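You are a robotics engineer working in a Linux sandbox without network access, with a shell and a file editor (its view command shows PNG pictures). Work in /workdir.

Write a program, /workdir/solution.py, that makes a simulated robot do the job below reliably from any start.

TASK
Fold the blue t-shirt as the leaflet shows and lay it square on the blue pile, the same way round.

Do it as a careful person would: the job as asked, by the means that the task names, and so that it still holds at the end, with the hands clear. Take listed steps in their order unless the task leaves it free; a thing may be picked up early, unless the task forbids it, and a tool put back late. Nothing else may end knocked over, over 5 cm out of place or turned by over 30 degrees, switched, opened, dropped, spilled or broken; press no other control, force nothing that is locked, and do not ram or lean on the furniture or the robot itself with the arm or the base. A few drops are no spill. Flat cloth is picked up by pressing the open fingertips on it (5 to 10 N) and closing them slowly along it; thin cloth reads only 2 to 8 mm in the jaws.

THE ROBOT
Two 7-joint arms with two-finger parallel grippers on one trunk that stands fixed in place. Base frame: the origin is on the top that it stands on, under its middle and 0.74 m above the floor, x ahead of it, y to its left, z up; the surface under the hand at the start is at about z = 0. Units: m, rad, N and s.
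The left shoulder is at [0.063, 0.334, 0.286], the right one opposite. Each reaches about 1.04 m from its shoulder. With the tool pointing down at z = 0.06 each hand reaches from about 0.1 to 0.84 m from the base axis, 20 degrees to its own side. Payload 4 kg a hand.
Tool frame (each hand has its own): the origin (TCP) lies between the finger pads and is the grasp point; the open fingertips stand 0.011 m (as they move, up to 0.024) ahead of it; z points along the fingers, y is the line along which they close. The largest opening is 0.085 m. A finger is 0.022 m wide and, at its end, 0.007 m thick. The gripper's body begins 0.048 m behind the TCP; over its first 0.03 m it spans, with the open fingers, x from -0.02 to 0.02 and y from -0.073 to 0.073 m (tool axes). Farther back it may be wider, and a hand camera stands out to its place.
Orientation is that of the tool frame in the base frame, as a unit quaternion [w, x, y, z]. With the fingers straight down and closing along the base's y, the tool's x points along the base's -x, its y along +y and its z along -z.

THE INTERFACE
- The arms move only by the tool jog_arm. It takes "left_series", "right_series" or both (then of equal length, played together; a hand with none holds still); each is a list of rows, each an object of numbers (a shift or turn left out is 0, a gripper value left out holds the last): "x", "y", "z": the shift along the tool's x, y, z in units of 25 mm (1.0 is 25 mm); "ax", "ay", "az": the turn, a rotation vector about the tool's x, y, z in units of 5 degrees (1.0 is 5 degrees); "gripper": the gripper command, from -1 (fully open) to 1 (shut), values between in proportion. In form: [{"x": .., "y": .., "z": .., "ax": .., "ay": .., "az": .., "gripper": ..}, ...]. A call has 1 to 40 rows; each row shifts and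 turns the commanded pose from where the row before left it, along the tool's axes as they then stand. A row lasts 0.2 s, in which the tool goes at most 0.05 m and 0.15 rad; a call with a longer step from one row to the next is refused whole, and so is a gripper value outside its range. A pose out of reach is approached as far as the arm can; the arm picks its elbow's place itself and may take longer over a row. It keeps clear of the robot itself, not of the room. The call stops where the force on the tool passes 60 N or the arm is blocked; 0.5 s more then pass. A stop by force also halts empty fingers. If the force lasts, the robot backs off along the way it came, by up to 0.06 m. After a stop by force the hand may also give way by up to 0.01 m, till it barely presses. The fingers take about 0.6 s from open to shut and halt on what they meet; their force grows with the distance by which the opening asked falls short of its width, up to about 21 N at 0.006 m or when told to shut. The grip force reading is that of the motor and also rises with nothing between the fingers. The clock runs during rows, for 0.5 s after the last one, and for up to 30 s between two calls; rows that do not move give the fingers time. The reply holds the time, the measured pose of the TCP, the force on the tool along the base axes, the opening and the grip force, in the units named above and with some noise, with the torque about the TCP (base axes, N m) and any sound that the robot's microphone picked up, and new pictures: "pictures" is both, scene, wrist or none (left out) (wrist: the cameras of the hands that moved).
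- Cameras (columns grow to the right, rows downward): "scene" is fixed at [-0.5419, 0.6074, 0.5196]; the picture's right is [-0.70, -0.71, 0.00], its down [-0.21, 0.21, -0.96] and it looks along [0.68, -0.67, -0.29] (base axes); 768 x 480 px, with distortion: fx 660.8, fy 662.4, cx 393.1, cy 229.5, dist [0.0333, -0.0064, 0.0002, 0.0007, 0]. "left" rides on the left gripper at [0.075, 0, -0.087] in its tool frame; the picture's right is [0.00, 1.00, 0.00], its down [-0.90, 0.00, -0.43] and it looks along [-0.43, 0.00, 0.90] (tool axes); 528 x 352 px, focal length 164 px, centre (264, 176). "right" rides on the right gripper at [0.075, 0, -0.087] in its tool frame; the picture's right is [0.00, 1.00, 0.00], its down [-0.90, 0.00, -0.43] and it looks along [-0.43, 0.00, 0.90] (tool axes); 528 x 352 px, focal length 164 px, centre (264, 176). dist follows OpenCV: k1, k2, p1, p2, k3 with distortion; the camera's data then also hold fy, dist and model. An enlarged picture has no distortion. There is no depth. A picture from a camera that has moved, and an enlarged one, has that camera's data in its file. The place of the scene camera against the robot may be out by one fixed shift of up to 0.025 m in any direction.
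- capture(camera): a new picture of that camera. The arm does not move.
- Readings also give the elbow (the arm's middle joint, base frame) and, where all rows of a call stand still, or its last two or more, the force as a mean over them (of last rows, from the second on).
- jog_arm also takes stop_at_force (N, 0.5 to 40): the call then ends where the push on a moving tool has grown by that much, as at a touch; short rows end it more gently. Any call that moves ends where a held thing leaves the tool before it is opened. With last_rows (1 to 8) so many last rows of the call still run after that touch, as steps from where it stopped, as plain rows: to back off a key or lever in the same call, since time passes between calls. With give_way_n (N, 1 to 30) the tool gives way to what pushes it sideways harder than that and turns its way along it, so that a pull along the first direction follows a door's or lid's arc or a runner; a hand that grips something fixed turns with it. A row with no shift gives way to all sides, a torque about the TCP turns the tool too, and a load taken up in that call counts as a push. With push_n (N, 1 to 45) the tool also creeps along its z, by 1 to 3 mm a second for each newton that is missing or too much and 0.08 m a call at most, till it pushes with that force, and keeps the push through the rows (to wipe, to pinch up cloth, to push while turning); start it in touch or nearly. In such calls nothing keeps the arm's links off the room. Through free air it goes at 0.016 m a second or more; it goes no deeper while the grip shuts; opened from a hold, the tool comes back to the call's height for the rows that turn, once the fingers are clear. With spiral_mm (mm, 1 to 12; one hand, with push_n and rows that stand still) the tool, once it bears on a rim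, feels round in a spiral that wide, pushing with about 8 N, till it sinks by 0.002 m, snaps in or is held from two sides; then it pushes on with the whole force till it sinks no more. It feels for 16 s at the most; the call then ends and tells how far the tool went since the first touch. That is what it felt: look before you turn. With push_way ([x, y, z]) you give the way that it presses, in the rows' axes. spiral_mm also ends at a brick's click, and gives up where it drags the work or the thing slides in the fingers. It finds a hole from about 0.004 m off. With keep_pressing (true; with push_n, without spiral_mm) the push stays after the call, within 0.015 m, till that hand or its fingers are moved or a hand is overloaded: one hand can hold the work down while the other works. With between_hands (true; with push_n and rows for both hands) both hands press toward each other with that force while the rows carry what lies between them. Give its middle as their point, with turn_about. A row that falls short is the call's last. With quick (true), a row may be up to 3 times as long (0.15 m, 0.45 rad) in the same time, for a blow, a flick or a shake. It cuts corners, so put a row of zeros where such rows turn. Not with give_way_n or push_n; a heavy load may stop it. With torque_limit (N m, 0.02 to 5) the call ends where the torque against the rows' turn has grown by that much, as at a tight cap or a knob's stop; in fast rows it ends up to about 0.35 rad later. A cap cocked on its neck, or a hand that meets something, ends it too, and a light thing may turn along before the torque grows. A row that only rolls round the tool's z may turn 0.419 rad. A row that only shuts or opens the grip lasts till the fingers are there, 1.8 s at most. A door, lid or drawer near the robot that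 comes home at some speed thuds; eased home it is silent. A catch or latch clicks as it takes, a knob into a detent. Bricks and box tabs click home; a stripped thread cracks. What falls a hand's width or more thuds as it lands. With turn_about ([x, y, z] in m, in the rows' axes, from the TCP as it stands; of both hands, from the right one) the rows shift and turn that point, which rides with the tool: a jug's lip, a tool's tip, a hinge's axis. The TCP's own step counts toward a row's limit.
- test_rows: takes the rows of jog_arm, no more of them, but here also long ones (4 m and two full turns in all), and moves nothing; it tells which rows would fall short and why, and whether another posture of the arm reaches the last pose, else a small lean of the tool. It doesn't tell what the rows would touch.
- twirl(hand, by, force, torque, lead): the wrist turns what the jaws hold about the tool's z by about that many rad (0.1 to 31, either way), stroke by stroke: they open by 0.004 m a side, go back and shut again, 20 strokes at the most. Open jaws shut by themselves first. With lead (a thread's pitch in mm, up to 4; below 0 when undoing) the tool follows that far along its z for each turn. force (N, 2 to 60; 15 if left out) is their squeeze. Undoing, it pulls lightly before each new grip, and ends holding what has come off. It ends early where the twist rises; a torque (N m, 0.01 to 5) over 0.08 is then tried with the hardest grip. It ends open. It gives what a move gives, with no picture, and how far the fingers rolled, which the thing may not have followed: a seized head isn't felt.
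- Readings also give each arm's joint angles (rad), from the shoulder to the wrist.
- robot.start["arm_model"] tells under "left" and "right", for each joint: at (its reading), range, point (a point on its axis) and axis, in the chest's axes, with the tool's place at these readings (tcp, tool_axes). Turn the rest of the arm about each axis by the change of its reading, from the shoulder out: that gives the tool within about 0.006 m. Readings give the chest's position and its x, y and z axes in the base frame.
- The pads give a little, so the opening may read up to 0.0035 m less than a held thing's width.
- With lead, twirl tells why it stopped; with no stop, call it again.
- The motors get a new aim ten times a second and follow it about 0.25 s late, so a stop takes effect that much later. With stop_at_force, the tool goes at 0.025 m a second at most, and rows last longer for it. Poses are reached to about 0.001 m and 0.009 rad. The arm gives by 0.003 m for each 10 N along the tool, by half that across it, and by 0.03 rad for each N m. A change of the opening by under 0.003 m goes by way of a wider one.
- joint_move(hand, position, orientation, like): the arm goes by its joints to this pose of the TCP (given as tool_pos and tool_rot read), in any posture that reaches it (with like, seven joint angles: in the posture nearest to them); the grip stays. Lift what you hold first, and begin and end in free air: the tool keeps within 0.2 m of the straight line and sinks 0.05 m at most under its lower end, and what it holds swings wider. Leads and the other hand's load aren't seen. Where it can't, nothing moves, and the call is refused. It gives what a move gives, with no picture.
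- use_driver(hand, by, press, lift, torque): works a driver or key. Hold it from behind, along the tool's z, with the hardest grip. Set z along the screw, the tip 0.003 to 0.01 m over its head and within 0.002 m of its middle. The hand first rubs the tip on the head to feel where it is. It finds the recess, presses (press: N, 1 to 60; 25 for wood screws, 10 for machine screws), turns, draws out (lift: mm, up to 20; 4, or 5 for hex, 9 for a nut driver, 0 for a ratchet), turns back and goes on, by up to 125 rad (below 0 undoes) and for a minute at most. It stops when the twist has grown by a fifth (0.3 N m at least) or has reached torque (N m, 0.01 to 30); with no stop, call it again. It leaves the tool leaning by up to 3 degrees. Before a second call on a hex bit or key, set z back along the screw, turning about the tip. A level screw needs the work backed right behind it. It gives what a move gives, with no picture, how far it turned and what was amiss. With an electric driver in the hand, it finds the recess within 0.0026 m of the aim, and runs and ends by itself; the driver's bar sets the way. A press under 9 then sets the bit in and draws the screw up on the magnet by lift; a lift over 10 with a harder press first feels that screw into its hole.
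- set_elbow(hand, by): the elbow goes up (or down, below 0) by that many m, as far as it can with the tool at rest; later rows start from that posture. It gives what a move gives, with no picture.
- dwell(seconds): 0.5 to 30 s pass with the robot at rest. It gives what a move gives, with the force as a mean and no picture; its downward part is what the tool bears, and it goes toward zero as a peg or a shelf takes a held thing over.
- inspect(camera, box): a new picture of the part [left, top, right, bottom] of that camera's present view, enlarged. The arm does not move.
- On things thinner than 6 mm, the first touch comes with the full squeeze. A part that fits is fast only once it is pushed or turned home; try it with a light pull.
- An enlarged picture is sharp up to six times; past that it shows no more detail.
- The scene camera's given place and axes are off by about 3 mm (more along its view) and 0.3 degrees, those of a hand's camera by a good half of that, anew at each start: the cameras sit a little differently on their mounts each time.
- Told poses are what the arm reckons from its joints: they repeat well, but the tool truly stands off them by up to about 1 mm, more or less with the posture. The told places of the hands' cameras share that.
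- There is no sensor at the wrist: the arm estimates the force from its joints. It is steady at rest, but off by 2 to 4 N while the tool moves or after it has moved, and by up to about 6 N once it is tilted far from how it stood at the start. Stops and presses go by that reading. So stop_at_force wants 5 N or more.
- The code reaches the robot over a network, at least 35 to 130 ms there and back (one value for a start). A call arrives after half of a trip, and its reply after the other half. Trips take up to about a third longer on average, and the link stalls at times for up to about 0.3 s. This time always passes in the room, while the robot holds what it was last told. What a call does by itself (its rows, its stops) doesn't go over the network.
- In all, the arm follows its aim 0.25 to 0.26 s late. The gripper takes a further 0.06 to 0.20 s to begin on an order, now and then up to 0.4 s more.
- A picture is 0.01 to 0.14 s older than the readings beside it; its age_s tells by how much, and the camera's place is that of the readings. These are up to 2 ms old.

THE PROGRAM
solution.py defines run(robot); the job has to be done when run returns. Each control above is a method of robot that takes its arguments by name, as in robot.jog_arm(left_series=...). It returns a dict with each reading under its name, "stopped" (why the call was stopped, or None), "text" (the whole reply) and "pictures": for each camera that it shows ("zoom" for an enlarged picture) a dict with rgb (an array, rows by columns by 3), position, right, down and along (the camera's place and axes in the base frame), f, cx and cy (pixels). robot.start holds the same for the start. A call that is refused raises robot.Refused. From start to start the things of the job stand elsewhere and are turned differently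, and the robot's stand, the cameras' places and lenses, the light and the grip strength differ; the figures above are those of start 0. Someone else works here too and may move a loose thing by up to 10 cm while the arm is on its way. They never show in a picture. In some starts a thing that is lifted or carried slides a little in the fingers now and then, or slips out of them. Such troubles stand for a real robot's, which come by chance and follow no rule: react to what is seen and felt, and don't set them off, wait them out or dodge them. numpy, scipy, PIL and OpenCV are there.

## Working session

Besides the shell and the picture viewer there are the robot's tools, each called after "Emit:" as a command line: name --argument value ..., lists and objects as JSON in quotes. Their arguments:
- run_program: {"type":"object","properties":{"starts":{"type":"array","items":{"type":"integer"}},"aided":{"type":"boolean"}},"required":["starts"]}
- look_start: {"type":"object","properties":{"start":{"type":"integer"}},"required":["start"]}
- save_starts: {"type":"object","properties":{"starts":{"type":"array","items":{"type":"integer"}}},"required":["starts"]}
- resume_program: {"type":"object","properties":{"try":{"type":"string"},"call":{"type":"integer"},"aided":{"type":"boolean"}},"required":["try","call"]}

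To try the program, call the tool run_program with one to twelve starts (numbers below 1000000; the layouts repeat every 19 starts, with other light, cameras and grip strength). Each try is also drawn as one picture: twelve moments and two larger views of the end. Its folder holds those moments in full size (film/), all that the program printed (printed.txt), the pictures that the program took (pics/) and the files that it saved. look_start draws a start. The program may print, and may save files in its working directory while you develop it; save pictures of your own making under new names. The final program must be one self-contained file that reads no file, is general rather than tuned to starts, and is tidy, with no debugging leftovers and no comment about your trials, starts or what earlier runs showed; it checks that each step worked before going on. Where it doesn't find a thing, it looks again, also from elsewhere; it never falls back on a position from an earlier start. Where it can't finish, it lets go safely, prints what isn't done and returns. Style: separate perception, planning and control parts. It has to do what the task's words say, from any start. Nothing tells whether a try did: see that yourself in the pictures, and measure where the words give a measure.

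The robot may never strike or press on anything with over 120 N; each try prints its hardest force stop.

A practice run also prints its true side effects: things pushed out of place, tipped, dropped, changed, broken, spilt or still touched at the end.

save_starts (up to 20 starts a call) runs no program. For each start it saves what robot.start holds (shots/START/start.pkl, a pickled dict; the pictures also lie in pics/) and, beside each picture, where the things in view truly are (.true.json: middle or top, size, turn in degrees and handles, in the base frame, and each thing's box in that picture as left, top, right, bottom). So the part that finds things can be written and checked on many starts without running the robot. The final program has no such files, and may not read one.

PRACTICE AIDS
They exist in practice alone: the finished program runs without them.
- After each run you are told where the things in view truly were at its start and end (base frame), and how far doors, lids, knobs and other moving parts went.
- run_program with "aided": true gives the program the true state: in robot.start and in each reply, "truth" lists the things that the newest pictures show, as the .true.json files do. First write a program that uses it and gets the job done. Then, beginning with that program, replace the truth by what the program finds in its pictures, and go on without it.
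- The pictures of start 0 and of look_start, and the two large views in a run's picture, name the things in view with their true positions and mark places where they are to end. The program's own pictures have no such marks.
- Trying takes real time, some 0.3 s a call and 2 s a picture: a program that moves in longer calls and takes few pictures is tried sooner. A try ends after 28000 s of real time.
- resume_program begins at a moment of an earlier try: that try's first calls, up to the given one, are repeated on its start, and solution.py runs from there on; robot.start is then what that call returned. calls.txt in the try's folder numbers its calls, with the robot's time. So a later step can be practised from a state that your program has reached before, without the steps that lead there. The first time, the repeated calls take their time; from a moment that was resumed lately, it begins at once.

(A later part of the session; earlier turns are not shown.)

View /workdir/pics/sc0.png

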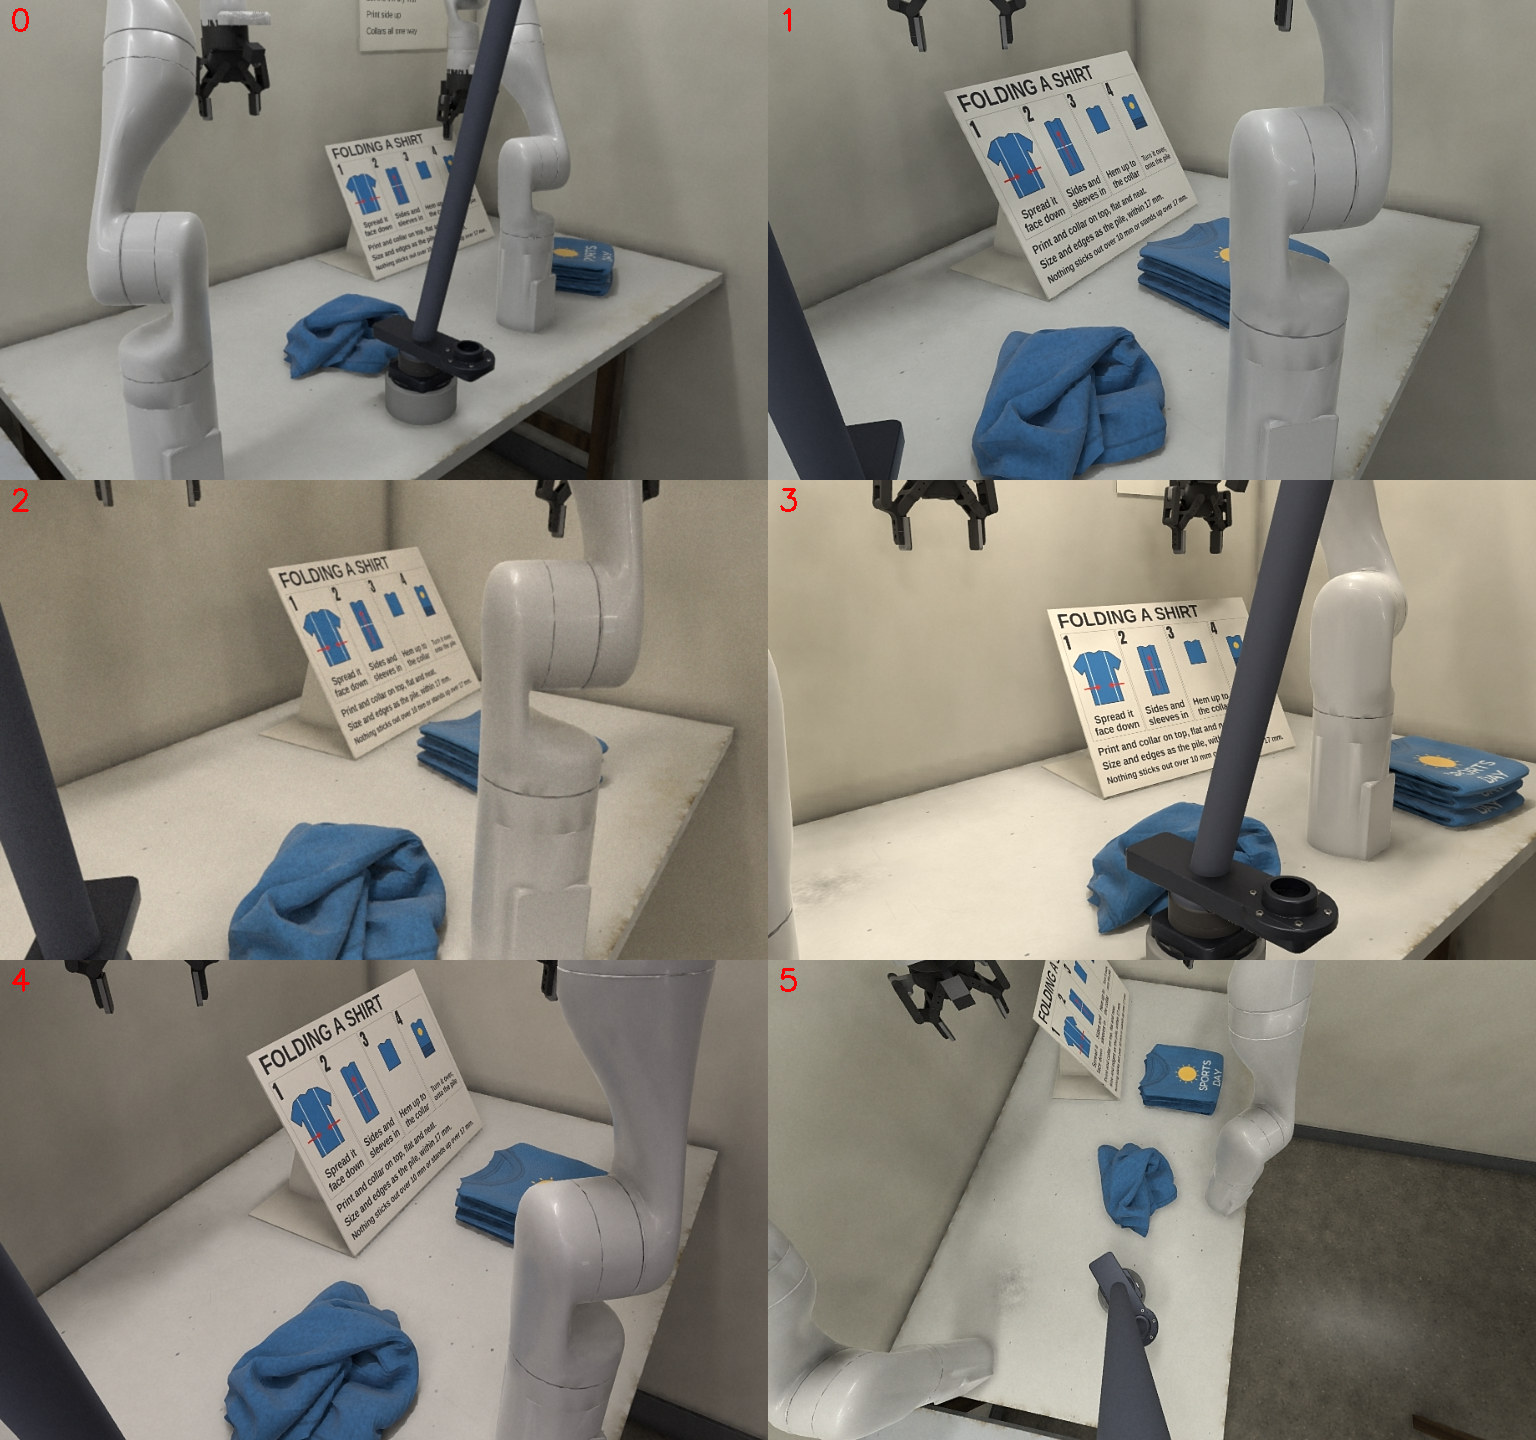

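View /workdir/pics/sc1.png

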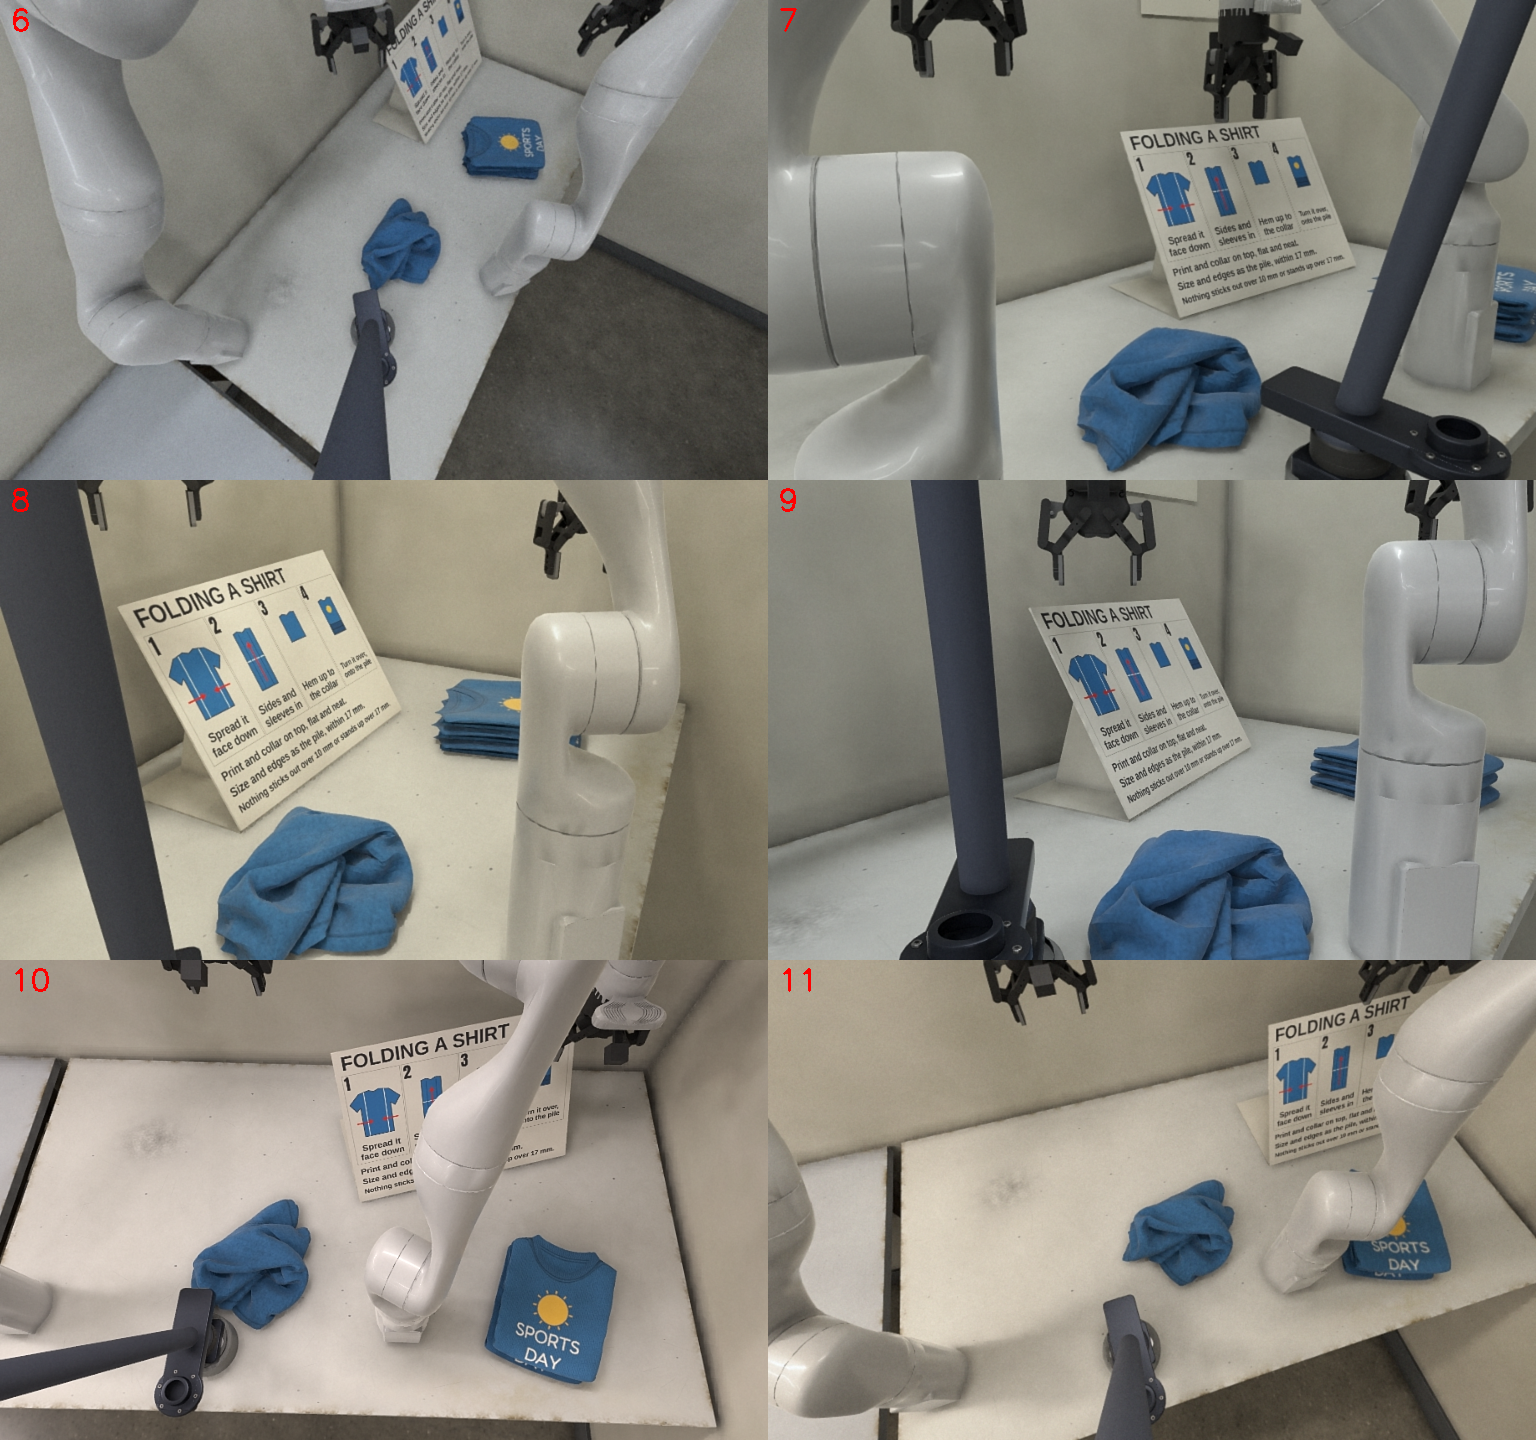

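View /workdir/pics/sc2.png

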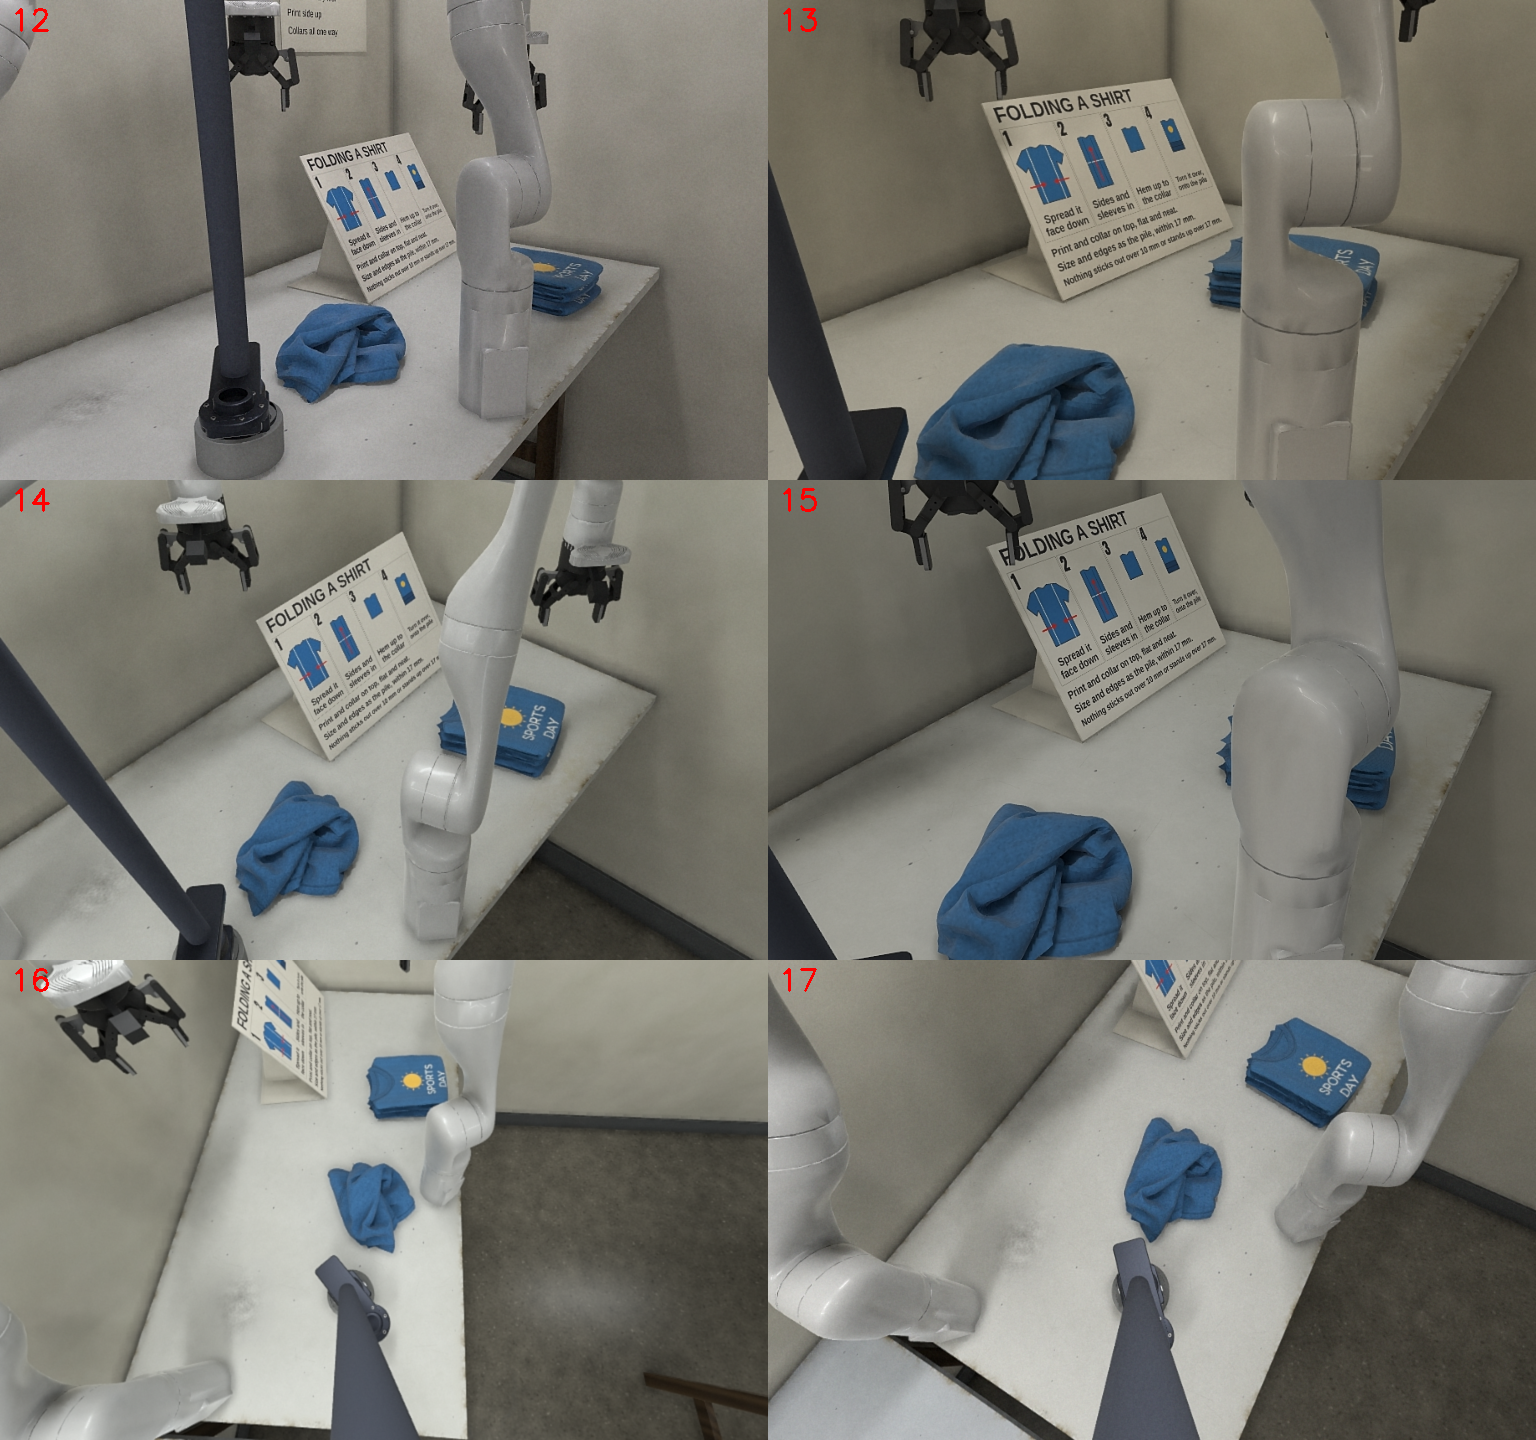

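```bash
mkdir -p /workdir/dev; cd /workdir; cat > dev/lib0.py <<'EOF'
import math, time, pickle
import numpy as np, cv2
from scipy.spatial.transform import Rotation as Rot, Slerp

def qrot(q):
    return Rot.from_quat([q[1], q[2], q[3], q[0]]).as_matrix()
def Rz(a): return Rot.from_rotvec([0,0,a]).as_matrix()
def Ry(a): return Rot.from_rotvec([0,a,0]).as_matrix()
def Rx(a): return Rot.from_rotvec([a,0,0]).as_matrix()
DOWN=np.diag([-1.,1,-1])
D=math.radians
def ori(yaw=0,pitch=0,roll=0):
    return Rz(D(yaw))@DOWN@Ry(D(pitch))@Rx(D(roll))
class Bot:
    def __init__(s,robot):
        s.r=robot; s.last=robot.start; s.n=0; s.log=[]
        s.t0=time.time()
    def pose(s,h):
        return np.array(s.last[h+'_tool_pos']),qrot(s.last[h+'_tool_rot'])
    def note(s,rep,tag=''):
        if 'left_tool_pos' in rep: s.last=rep
        l=s.last
        print(tag,'t=%.1f real=%.1f'%(l['clock'],time.time()-s.t0),rep.get('stopped'),*[(l[h+'_tool_pos'],l[h+'_wrist_force'],l[h+'_finger_gap'],l[h+'_gripper_force']) for h in('left','right')])
        return rep
    def move(s,left=None,right=None,v=0.2,w=0.7,hold=0,tag='',**kw):
        paths={h:p for h,p in(('left',left),('right',right)) if p is not None}
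        paths={h:(p if isinstance(p,list) else [p]) for h,p in paths.items()}
        cur={h:s.pose(h) for h in paths}; rows={h:[] for h in paths}
        for i in range(len(next(iter(paths.values())))):
            n=1; tg={}
            for h in paths:
                wp=tuple(paths[h][i])+(None,None,None)
                p=cur[h][0] if wp[0] is None else np.array(wp[0],float); R=cur[h][1] if wp[1] is None else wp[1]
                rv=Rot.from_matrix(cur[h][1].T@R).as_rotvec()
                n=max(n,math.ceil(np.linalg.norm(p-cur[h][0])/(v*.2)),math.ceil(np.linalg.norm(rv)/(w*.2)),wp[3] or 1)
                tg[h]=(p,R,rv,wp[2])
            for h in paths:
                p,R,rv,g=tg[h]; Rk=cur[h][1]
                for k in range(n):
                    d=Rk.T@(p-cur[h][0])/n/.025; a=rv/n/D(5)
                    row=dict(zip(('x','y','z','ax','ay','az'),map(float,(*d,*a))))
                    if g is not None: row['gripper']=float(np.clip(1-2*g/.085,-1,1))
                    rows[h].append(row); Rk=Rk@Rot.from_rotvec(rv/n).as_matrix()
                cur[h]=(p,R)
        for h in rows: rows[h]+=[{'x':0.}]*hold
        N=len(next(iter(rows.values())))
        for i in range(0,N,40):
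            rep=s.note(s.r.jog_arm(**{h+'_series':rows[h][i:i+40] for h in rows},**kw),tag)
            if rep['stopped']: break
        return rep
    def snap(s,cam,name=None,box=None):
        rep=s.r.capture(camera=cam) if box is None else s.r.inspect(camera=cam,box=box)
        pic=next(iter(rep['pictures'].values()))
        s.n+=1
        pickle.dump(dict(pic=pic,truth=rep.get('truth'),last={k:v for k,v in s.last.items() if k!='pictures'}),open('%02d_%s.pkl'%(s.n,name or cam),'wb'))
        print('snap',s.n,name,cam,pic['rgb'].shape,pic['f'],'real=%.1f'%(time.time()-s.t0),[t for t in rep.get('truth') or [] if t['name']=='blue t-shirt'])
        return pic
EOF
cat > dev/e1.py <<'EOF'
def run(robot):
    import os,sys
    print(os.getcwd(), sys.version, np.__version__, cv2.__version__)
    b=Bot(robot)
    b.snap('scene','leaflet',[315,120,495,290])
    b.snap('scene','notice',[330,0,480,90])
    rep=b.move(left=([.36,.1,.5],ori(0,-45)),right=([.3,-.6,.36],ori(0,-45)))
    print(rep['text'])
    b.snap('left');b.snap('right');b.snap('scene')
    b.snap('left','z',[132,0,396,190])
    b.snap('left','z',[170,30,270,130])
    b.snap('right','z',[200,30,360,170])
EOF
cat dev/lib0.py dev/e1.py > solution.py
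```

```text
(no output)
```

Emit:
run_program --starts '[0]' --aided true

```text
start 0: the program ran to its end; ended at 2 s after 9 calls; force stops 0; side effects: none; picture: runs/002_start0/film.png
truly, at the start (base frame, m): blue t-shirt middle [0.209, -0.053, 0.026], its own corners (two of the hem, then the upper outer ends) [[0.226, -0.061, 0.001], [0.197, -0.001, 0.001], [0.179, 0.037, 0.005], [0.268, -0.132, 0.001]], the middle of its top edge [0.219, 0.062, 0.001], 24% lying open; leaflet middle [0.479, -0.477, 0.133], turned -89.0 degrees; folded blue t-shirt middle [0.135, -0.567, 0.052], turned -64.0 degrees; folded blue t-shirt middle [0.145, -0.568, 0.031], turned -63.0 degrees; folded blue t-shirt middle [0.138, -0.566, 0.01], turned -66.0 degrees
truly, at the end (base frame, m): blue t-shirt middle [0.209, -0.053, 0.026], its own corners (two of the hem, then the upper outer ends) [[0.226, -0.061, 0.001], [0.197, -0.001, 0.001], [0.179, 0.037, 0.005], [0.268, -0.132, 0.001]], the middle of its top edge [0.219, 0.062, 0.001], 24% lying open; leaflet middle [0.479, -0.477, 0.133], turned -89.0 degrees; folded blue t-shirt middle [0.135, -0.567, 0.052], turned -64.0 degrees; folded blue t-shirt middle [0.145, -0.568, 0.031], turned -63.0 degrees; folded blue t-shirt middle [0.138, -0.566, 0.01], turned -66.0 degrees
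n about the tool's z of: [1.571, -4.363]
chest position: [-0.0003, -0.0002, 0.2858]
chest axes: [[1.0, 0.0, 0.0], [0.0, 1.0, 0.0], [0.0, 0.0, 1.0]]
snap 3 None left (352, 528, 3) 164.1 real=4.3 [{'name': 'blue t-shirt', 'centre': [0.209, -0.053, 0.026], 'corners': [[0.139, -0.125, 0.031], [0.299, -0.153, 0.007], [0.253, 0.053, 0.008], [0.101, -0.007, 0.005]], 'top_z': 0.073, 'own_corners': [[0.226, -0.061, 0.001], [0.197, -0.001, 0.001], [0.179, 0.037, 0.005], [0.268, -0.132, 0.001]], 'lies_open': 0.24, 'neck': [0.219, 0.062, 0.001]}]
snap 4 None right (352, 528, 3) 164.1 real=4.9 [{'name': 'blue t-shirt', 'centre': [0.209, -0.053, 0.026], 'corners': [[0.139, -0.125, 0.031], [0.299, -0.153, 0.007], [0.253, 0.053, 0.008], [0.101, -0.007, 0.005]], 'top_z': 0.073, 'own_corners': [[0.226, -0.061, 0.001], [0.197, -0.001, 0.001], [0.179, 0.037, 0.005], [0.268, -0.132, 0.001]], 'lies_open': 0.24, 'neck': [0.219, 0.062, 0.001]}]
snap 5 None scene (480, 768, 3) 660.8 real=6.0 [{'name': 'blue t-shirt', 'centre': [0.209, -0.053, 0.026], 'corners': [[0.139, -0.125, 0.031], [0.299, -0.153, 0.007], [0.253, 0.053, 0.008], [0.101, -0.007, 0.005]], 'top_z': 0.073, 'own_corners': [[0.226, -0.061, 0.001], [0.197, -0.001, 0.001], [0.179, 0.037, 0.005], [0.268, -0.132, 0.001]], 'lies_open': 0.24, 'neck': [0.219, 0.062, 0.001]}]
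snap 6 z left (352, 528, 3) 304.1 real=6.5 [{'name': 'blue t-shirt', 'centre': [0.209, -0.053, 0.026], 'corners': [[0.139, -0.125, 0.031], [0.299, -0.153, 0.007], [0.253, 0.053, 0.008], [0.101, -0.007, 0.005]], 'top_z': 0.073, 'own_corners': [[0.226, -0.061, 0.001], [0.197, -0.001, 0.001], [0.179, 0.037, 0.005], [0.268, -0.132, 0.001]], 'lies_open': 0.24, 'neck': [0.219, 0.062, 0.001]}]
snap 7 z left (352, 528, 3) 577.7 real=6.9 [{'name': 'blue t-shirt', 'centre': [0.209, -0.053, 0.026], 'corners': [[0.139, -0.125, 0.031], [0.299, -0.153, 0.007], [0.253, 0.053, 0.008], [0.101, -0.007, 0.005]], 'top_z': 0.073, 'own_corners': [[0.226, -0.061, 0.001], [0.197, -0.001, 0.001], [0.179, 0.037, 0.005], [0.268, -0.132, 0.001]], 'lies_open': 0.24, 'neck': [0.219, 0.062, 0.001]}]
snap 8 z right (352, 528, 3) 412.7 real=7.3 [{'name': 'blue t-shirt', 'centre': [0.209, -0.053, 0.026], 'corners': [[0.139, -0.125, 0.031], [0.299, -0.153, 0.007], [0.253, 0.053, 0.008], [0.101, -0.007, 0.005]], 'top_z': 0.073, 'own_corners': [[0.226, -0.061, 0.001], [0.197, -0.001, 0.001], [0.179, 0.037, 0.005], [0.268, -0.132, 0.001]], 'lies_open': 0.24, 'neck': [0.219, 0.062, 0.001]}]
```

```bash
cd /workdir; ls -R runs/002_start0; cut -c1-250 runs/002_start0/printed.txt; cat runs/002_start0/calls.txt | cut -c1-200
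cat > dev/mont.py <<'EOF'
import sys,cv2,numpy as np,pickle
def mont(files,out,cols=3,w=528):
    ims=[]
    for f in files:
        if isinstance(f,str):
            im=pickle.load(open(f,'rb'))['pic']['rgb'][:,:,::-1] if f.endswith('pkl') else cv2.imread(f)
        else: im=f
        im=cv2.resize(im,(w,int(im.shape[0]*w/im.shape[1])),interpolation=cv2.INTER_AREA if w<im.shape[1] else cv2.INTER_CUBIC)
        if isinstance(f,str): cv2.putText(im,f.split('/')[-1][:-4],(4,14),0,.5,(0,0,255),1)
        ims.append(im)
    rows=[]
    for i in range(0,len(ims),cols):
        r=ims[i:i+cols]; h=max(x.shape[0] for x in r)
        R=np.zeros((h,w*cols,3),np.uint8)
        for k,x in enumerate(r): R[:x.shape[0],k*w:(k+1)*w]=x
        rows.append(R)
    cv2.imwrite(out,np.vstack(rows))
if __name__=='__main__':
    mont(sys.argv[3:],'/workdir/pics/m.png',int(sys.argv[1]),int(sys.argv[2]))
EOF
python3 dev/mont.py 3 528 $(find runs/002_start0 -name '*.pkl'|sort)
```

```text
runs/002_start0:
01_leaflet.pkl
02_notice.pkl
03_left.pkl
04_right.pkl
05_scene.pkl
06_z.pkl
07_z.pkl
08_z.pkl
calls.txt
film
film.png
pics
printed.txt
solution.py

runs/002_start0/film:
00_0s.png
01_0s.png
02_0s.png
03_2s.png
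04_2s.png
05_2s.png
06_2s.png
07_2s.png
08_2s.png
09_2s.png
10_2s.png
11_2s.png

runs/002_start0/pics:
000_left.json
000_left.png
000_right.json
000_right.png
000_scene.json
000_scene.png
001_zoom.json
001_zoom.png
002_zoom.json
002_zoom.png
004_left.json
004_left.png
005_right.json
005_right.png
006_scene.json
006_scene.png
007_zoom.json
007_zoom.png
008_zoom.json
008_zoom.png
009_zoom.json
009_zoom.png
/workdir/runs/002_start0 3.13.15 (main, Aug  5 2026, 12:25:43) [GCC 15.3.0] 2.3.5 4.12.0
snap 1 leaflet scene (480, 768, 3) 1871.2 real=1.2 [{'name': 'blue t-shirt', 'centre': [0.209, -0.053, 0.026], 'corners': [[0.139, -0.125, 0.031], [0.299, -0.153, 0.007], [0.253, 0.053, 0.008], [0.101, -0.007, 0.005]], 'top_z': 0.073, 'own_corners': 
snap 2 notice scene (480, 768, 3) 3389.0 real=2.2 [{'name': 'blue t-shirt', 'centre': [0.209, -0.053, 0.026], 'corners': [[0.139, -0.125, 0.031], [0.299, -0.153, 0.007], [0.253, 0.053, 0.008], [0.101, -0.007, 0.005]], 'top_z': 0.073, 'own_corners': [
 t=2.1 real=3.6 None ([0.36, 0.0999, 0.5007], [0.3, 0.1, 0.1], 0.0851, 0.1) ([0.3, -0.6003, 0.3602], [-0.2, 0.5, -2.0], 0.0851, 0.0)
clock: 2.1
left_tool_pos: [0.36, 0.0999, 0.5007]
left_tool_rot: [0.382, 0.002, 0.924, -0.002]
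left_wrist_force: [0.3, 0.1, 0.1]
left_ft_torque: [0.03, 0.35, -0.07]
left_finger_gap: 0.0851
left_gripper_force: 0.1
left_joint angles: [0.97, -0.169, -0.197, 1.674, 0.696, 1.332, 1.913]
left_elbow: [0.0239, 0.393, 0.6999]
right_tool_pos: [0.3, -0.6003, 0.3602]
right_tool_rot: [0.385, -0.001, 0.923, -0.001]
right_wrist_force: [-0.2, 0.5, -2.0]
right_ft_torque: [-0.25, -0.07, -0.06]
right_finger_gap: 0.0851
right_gripper_force: 0.0
right_joint angles: [-0.857, -0.066, 0.613, 2.046, -0.819, 1.197, -1.337]
right_elbow: [0.0389, -0.316, 0.7062]
left joints allow a turn about the tool's z of: [1.222, -6.109]
right joints allow a turn about the tool's z of: [1.571, -4.363]
chest position: [-0.0003, -0.0002, 0.2858]
chest axes: [[1.0, 0.0, 0.0], [0.0, 1.0, 0.0], [0.0, 0.0, 1.0]]
snap 3 None left (352, 528, 3) 164.1 real=4.3 [{'name': 'blue t-shirt', 'centre': [0.209, -0.053, 0.026], 'corners': [[0.139, -0.125, 0.031], [0.299, -0.153, 0.007], [0.253, 0.053, 0.008], [0.101, -0.007, 0.005]], 'top_z': 0.073, 'own_corners': [[0.2
snap 4 None right (352, 528, 3) 164.1 real=4.9 [{'name': 'blue t-shirt', 'centre': [0.209, -0.053, 0.026], 'corners': [[0.139, -0.125, 0.031], [0.299, -0.153, 0.007], [0.253, 0.053, 0.008], [0.101, -0.007, 0.005]], 'top_z': 0.073, 'own_corners': [[0.
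snap 5 None scene (480, 768, 3) 660.8 real=6.0 [{'name': 'blue t-shirt', 'centre': [0.209, -0.053, 0.026], 'corners': [[0.139, -0.125, 0.031], [0.299, -0.153, 0.007], [0.253, 0.053, 0.008], [0.101, -0.007, 0.005]], 'top_z': 0.073, 'own_corners': [[0.
snap 6 z left (352, 528, 3) 304.1 real=6.5 [{'name': 'blue t-shirt', 'centre': [0.209, -0.053, 0.026], 'corners': [[0.139, -0.125, 0.031], [0.299, -0.153, 0.007], [0.253, 0.053, 0.008], [0.101, -0.007, 0.005]], 'top_z': 0.073, 'own_corners': [[0.226,
snap 7 z left (352, 528, 3) 577.7 real=6.9 [{'name': 'blue t-shirt', 'centre': [0.209, -0.053, 0.026], 'corners': [[0.139, -0.125, 0.031], [0.299, -0.153, 0.007], [0.253, 0.053, 0.008], [0.101, -0.007, 0.005]], 'top_z': 0.073, 'own_corners': [[0.226,
snap 8 z right (352, 528, 3) 412.7 real=7.3 [{'name': 'blue t-shirt', 'centre': [0.209, -0.053, 0.026], 'corners': [[0.139, -0.125, 0.031], [0.299, -0.153, 0.007], [0.253, 0.053, 0.008], [0.101, -0.007, 0.005]], 'top_z': 0.073, 'own_corners': [[0.226
1 0.1 s inspect
2 0.1 s inspect
3 2.1 s jog_arm
4 2.1 s capture
5 2.2 s capture
6 2.2 s capture
7 2.3 s inspect
8 2.3 s inspect
9 2.4 s inspect
```

View /workdir/pics/m.png

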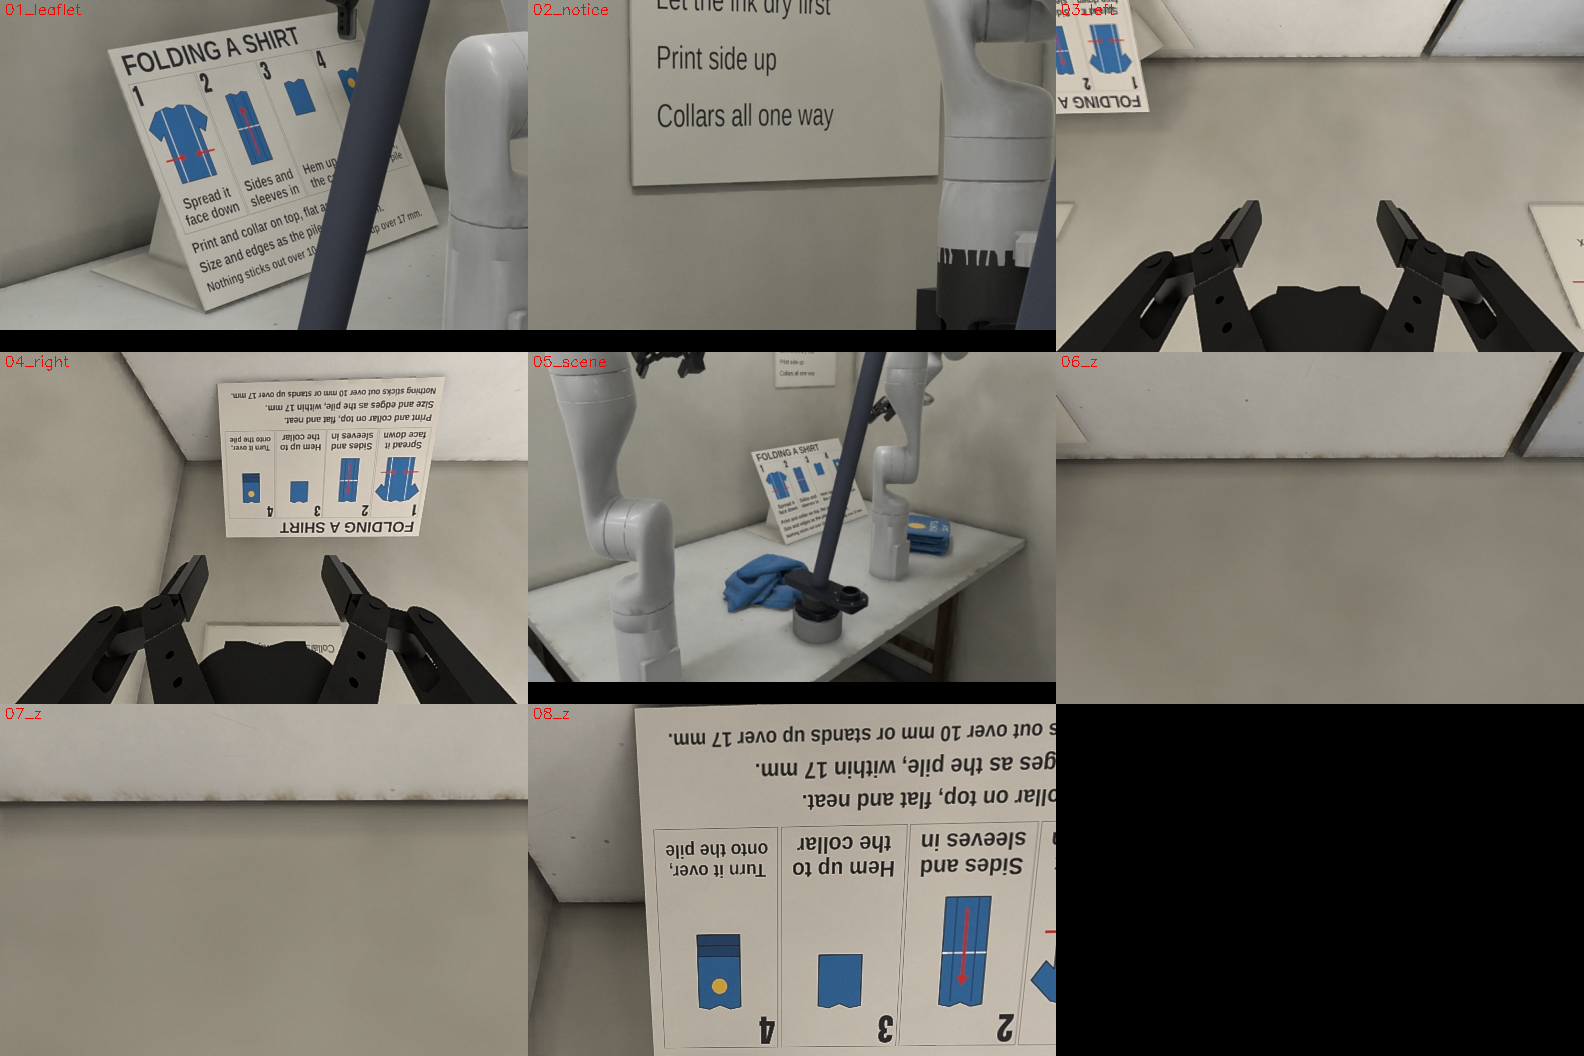

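```bash
cd /workdir; sed -i "s/\[t for t in rep.get('truth') or \[\] if t\['name'\]=='blue t-shirt'\]/[(t['own_corners'],t['neck'],t['lies_open']) for t in rep.get('truth') or [] if t['name']=='blue t-shirt']/" dev/lib0.py
cat > dev/e1.py <<'EOF'
def run(robot):
    b=Bot(robot)
    rep=b.move(left=([.3,.1,.5],ori(0,10)),right=([.2,-.6,.36],ori(0,10)))
    b.snap('left');b.snap('right')
    b.snap('left','z',[160,10,270,110])
    b.snap('right','z',[200,10,340,150])
    b.move(left=([.22,-.05,.15],ori(0,0)),right=([.3,-.4,.45],ori(90,-30)))
    b.move(left=([.22,-.05,.055],ori(0,0)),v=.1)
    b.snap('left')
    b.move(left=(None,None,0,5))
    b.snap('left')
    b.move(left=([.3,.1,.6],ori(0,0)))
    b.snap('left');b.snap('right');b.snap('scene')
    b.note(robot.dwell(seconds=2))
EOF
cat dev/lib0.py dev/e1.py > solution.py
```

```text
(no output)
```

Emit:
run_program --starts '[0]' --aided true

```text
start 0: the program ran to its end; ended at 18 s after 15 calls; force stops 0; side effects: shirt is still touched; picture: runs/003_start0/film.png
truly, at the start (base frame, m): blue t-shirt middle [0.209, -0.053, 0.026], its own corners (two of the hem, then the upper outer ends) [[0.226, -0.061, 0.001], [0.197, -0.001, 0.001], [0.179, 0.037, 0.005], [0.268, -0.132, 0.001]], the middle of its top edge [0.219, 0.062, 0.001], 24% lying open; leaflet middle [0.479, -0.477, 0.133], turned -89.0 degrees; folded blue t-shirt middle [0.135, -0.567, 0.052], turned -64.0 degrees; folded blue t-shirt middle [0.145, -0.568, 0.031], turned -63.0 degrees; folded blue t-shirt middle [0.138, -0.566, 0.01], turned -66.0 degrees
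truly, at the end (base frame, m): blue t-shirt middle [0.285, 0.077, 0.465], its own corners (two of the hem, then the upper outer ends) [[0.28, 0.024, 0.302], [0.292, 0.101, 0.396], [0.249, 0.113, 0.431], [0.334, 0.053, 0.409]], the middle of its top edge [0.286, 0.148, 0.424], 14% lying open; leaflet middle [0.479, -0.477, 0.133], turned -89.0 degrees
 t=2.7 real=1.7 None ([0.3003, 0.0998, 0.4998], [-0.7, -1.5, -0.2], 0.0851, 0.1) ([0.2008, -0.6004, 0.3597], [0.1, 1.5, -1.1], 0.0851, 0.0)
snap 1 None left (352, 528, 3) 164.1 real=2.7 [([[0.226, -0.061, 0.001], [0.197, -0.001, 0.001], [0.179, 0.037, 0.005], [0.268, -0.132, 0.001]], [0.219, 0.062, 0.001], 0.24)]
snap 2 None right (352, 528, 3) 164.1 real=3.2 [([[0.226, -0.061, 0.001], [0.197, -0.001, 0.001], [0.179, 0.037, 0.005], [0.268, -0.132, 0.001]], [0.219, 0.062, 0.001], 0.24)]
snap 3 z left (352, 528, 3) 577.7 real=3.8 [([[0.226, -0.061, 0.001], [0.197, -0.001, 0.001], [0.179, 0.037, 0.005], [0.268, -0.132, 0.001]], [0.219, 0.062, 0.001], 0.24)]
snap 4 z right (352, 528, 3) 412.7 real=4.3 [([[0.226, -0.061, 0.001], [0.197, -0.001, 0.001], [0.179, 0.037, 0.005], [0.268, -0.132, 0.001]], [0.219, 0.062, 0.001], 0.24)]
 t=6.9 real=6.5 None ([0.2184, -0.0499, 0.1507], [-0.4, -0.3, -0.3], 0.0851, 0.0) ([0.3006, -0.4006, 0.4493], [1.5, 3.4, 0.4], 0.0851, 0.0)
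 t=8.4 real=10.8 None ([0.2195, -0.0501, 0.0555], [0.2, 0.4, 1.5], 0.0851, 0.1) ([0.3006, -0.4006, 0.4493], [1.2, 3.2, 0.2], 0.0851, 0.0)
snap 5 None left (352, 528, 3) 164.1 real=12.0 [([[0.226, -0.061, 0.001], [0.197, -0.001, 0.001], [0.179, 0.037, 0.005], [0.268, -0.132, 0.001]], [0.219, 0.062, 0.002], 0.24)]
 t=11.8 real=35.1 None ([0.2199, -0.0498, 0.0559], [-1.1, 0.1, 1.3], 0.0112, 20.8) ([0.3006, -0.4005, 0.4493], [1.6, 3.4, -0.1], 0.0851, 0.0)
snap 6 None left (352, 528, 3) 164.1 real=36.3 [([[0.226, -0.061, 0.001], [0.196, -0.004, 0.001], [0.176, 0.024, 0.011], [0.267, -0.132, 0.001]], [0.218, 0.05, 0.002], 0.22)]
 t=15.2 real=60.8 None ([0.2937, 0.0843, 0.5387], [-0.1, 0.7, -0.5], 0.0109, 20.7) ([0.3006, -0.4005, 0.4494], [2.0, 2.9, -0.2], 0.0851, 0.0)
snap 7 None left (352, 528, 3) 164.1 real=62.5 [([[0.28, 0.023, 0.302], [0.291, 0.102, 0.396], [0.249, 0.114, 0.432], [0.334, 0.052, 0.409]], [0.285, 0.151, 0.425], 0.14)]
snap 8 None right (352, 528, 3) 164.1 real=64.7 [([[0.281, 0.021, 0.302], [0.291, 0.102, 0.396], [0.249, 0.114, 0.432], [0.333, 0.053, 0.409]], [0.285, 0.149, 0.424], 0.14)]
snap 9 None scene (480, 768, 3) 660.8 real=66.3 [([[0.281, 0.02, 0.303], [0.292, 0.101, 0.396], [0.249, 0.114, 0.432], [0.333, 0.053, 0.409]], [0.285, 0.147, 0.424], 0.14)]
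 t=17.9 real=80.1 None ([0.2941, 0.084, 0.5386], [0.1, 0.8, -0.4], 0.0109, 20.4) ([0.3006, -0.4005, 0.4493], [1.7, 3.7, -0.1], 0.0851, 0.0)
```

```bash
cd /workdir; d=$(ls -d runs/*|tail -1); cat $d/printed.txt | cut -c1-200; python3 dev/mont.py 3 528 $d/*.pkl
```

```text
 t=2.7 real=1.7 None ([0.3003, 0.0998, 0.4998], [-0.7, -1.5, -0.2], 0.0851, 0.1) ([0.2008, -0.6004, 0.3597], [0.1, 1.5, -1.1], 0.0851, 0.0)
snap 1 None left (352, 528, 3) 164.1 real=2.7 [([[0.226, -0.061, 0.001], [0.197, -0.001, 0.001], [0.179, 0.037, 0.005], [0.268, -0.132, 0.001]], [0.219, 0.062, 0.001], 0.24)]
snap 2 None right (352, 528, 3) 164.1 real=3.2 [([[0.226, -0.061, 0.001], [0.197, -0.001, 0.001], [0.179, 0.037, 0.005], [0.268, -0.132, 0.001]], [0.219, 0.062, 0.001], 0.24)]
snap 3 z left (352, 528, 3) 577.7 real=3.8 [([[0.226, -0.061, 0.001], [0.197, -0.001, 0.001], [0.179, 0.037, 0.005], [0.268, -0.132, 0.001]], [0.219, 0.062, 0.001], 0.24)]
snap 4 z right (352, 528, 3) 412.7 real=4.3 [([[0.226, -0.061, 0.001], [0.197, -0.001, 0.001], [0.179, 0.037, 0.005], [0.268, -0.132, 0.001]], [0.219, 0.062, 0.001], 0.24)]
 t=6.9 real=6.5 None ([0.2184, -0.0499, 0.1507], [-0.4, -0.3, -0.3], 0.0851, 0.0) ([0.3006, -0.4006, 0.4493], [1.5, 3.4, 0.4], 0.0851, 0.0)
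 t=8.4 real=10.8 None ([0.2195, -0.0501, 0.0555], [0.2, 0.4, 1.5], 0.0851, 0.1) ([0.3006, -0.4006, 0.4493], [1.2, 3.2, 0.2], 0.0851, 0.0)
snap 5 None left (352, 528, 3) 164.1 real=12.0 [([[0.226, -0.061, 0.001], [0.197, -0.001, 0.001], [0.179, 0.037, 0.005], [0.268, -0.132, 0.001]], [0.219, 0.062, 0.002], 0.24)]
 t=11.8 real=35.1 None ([0.2199, -0.0498, 0.0559], [-1.1, 0.1, 1.3], 0.0112, 20.8) ([0.3006, -0.4005, 0.4493], [1.6, 3.4, -0.1], 0.0851, 0.0)
snap 6 None left (352, 528, 3) 164.1 real=36.3 [([[0.226, -0.061, 0.001], [0.196, -0.004, 0.001], [0.176, 0.024, 0.011], [0.267, -0.132, 0.001]], [0.218, 0.05, 0.002], 0.22)]
 t=15.2 real=60.8 None ([0.2937, 0.0843, 0.5387], [-0.1, 0.7, -0.5], 0.0109, 20.7) ([0.3006, -0.4005, 0.4494], [2.0, 2.9, -0.2], 0.0851, 0.0)
snap 7 None left (352, 528, 3) 164.1 real=62.5 [([[0.28, 0.023, 0.302], [0.291, 0.102, 0.396], [0.249, 0.114, 0.432], [0.334, 0.052, 0.409]], [0.285, 0.151, 0.425], 0.14)]
snap 8 None right (352, 528, 3) 164.1 real=64.7 [([[0.281, 0.021, 0.302], [0.291, 0.102, 0.396], [0.249, 0.114, 0.432], [0.333, 0.053, 0.409]], [0.285, 0.149, 0.424], 0.14)]
snap 9 None scene (480, 768, 3) 660.8 real=66.3 [([[0.281, 0.02, 0.303], [0.292, 0.101, 0.396], [0.249, 0.114, 0.432], [0.333, 0.053, 0.409]], [0.285, 0.147, 0.424], 0.14)]
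 t=17.9 real=80.1 None ([0.2941, 0.084, 0.5386], [0.1, 0.8, -0.4], 0.0109, 20.4) ([0.3006, -0.4005, 0.4493], [1.7, 3.7, -0.1], 0.0851, 0.0)
```

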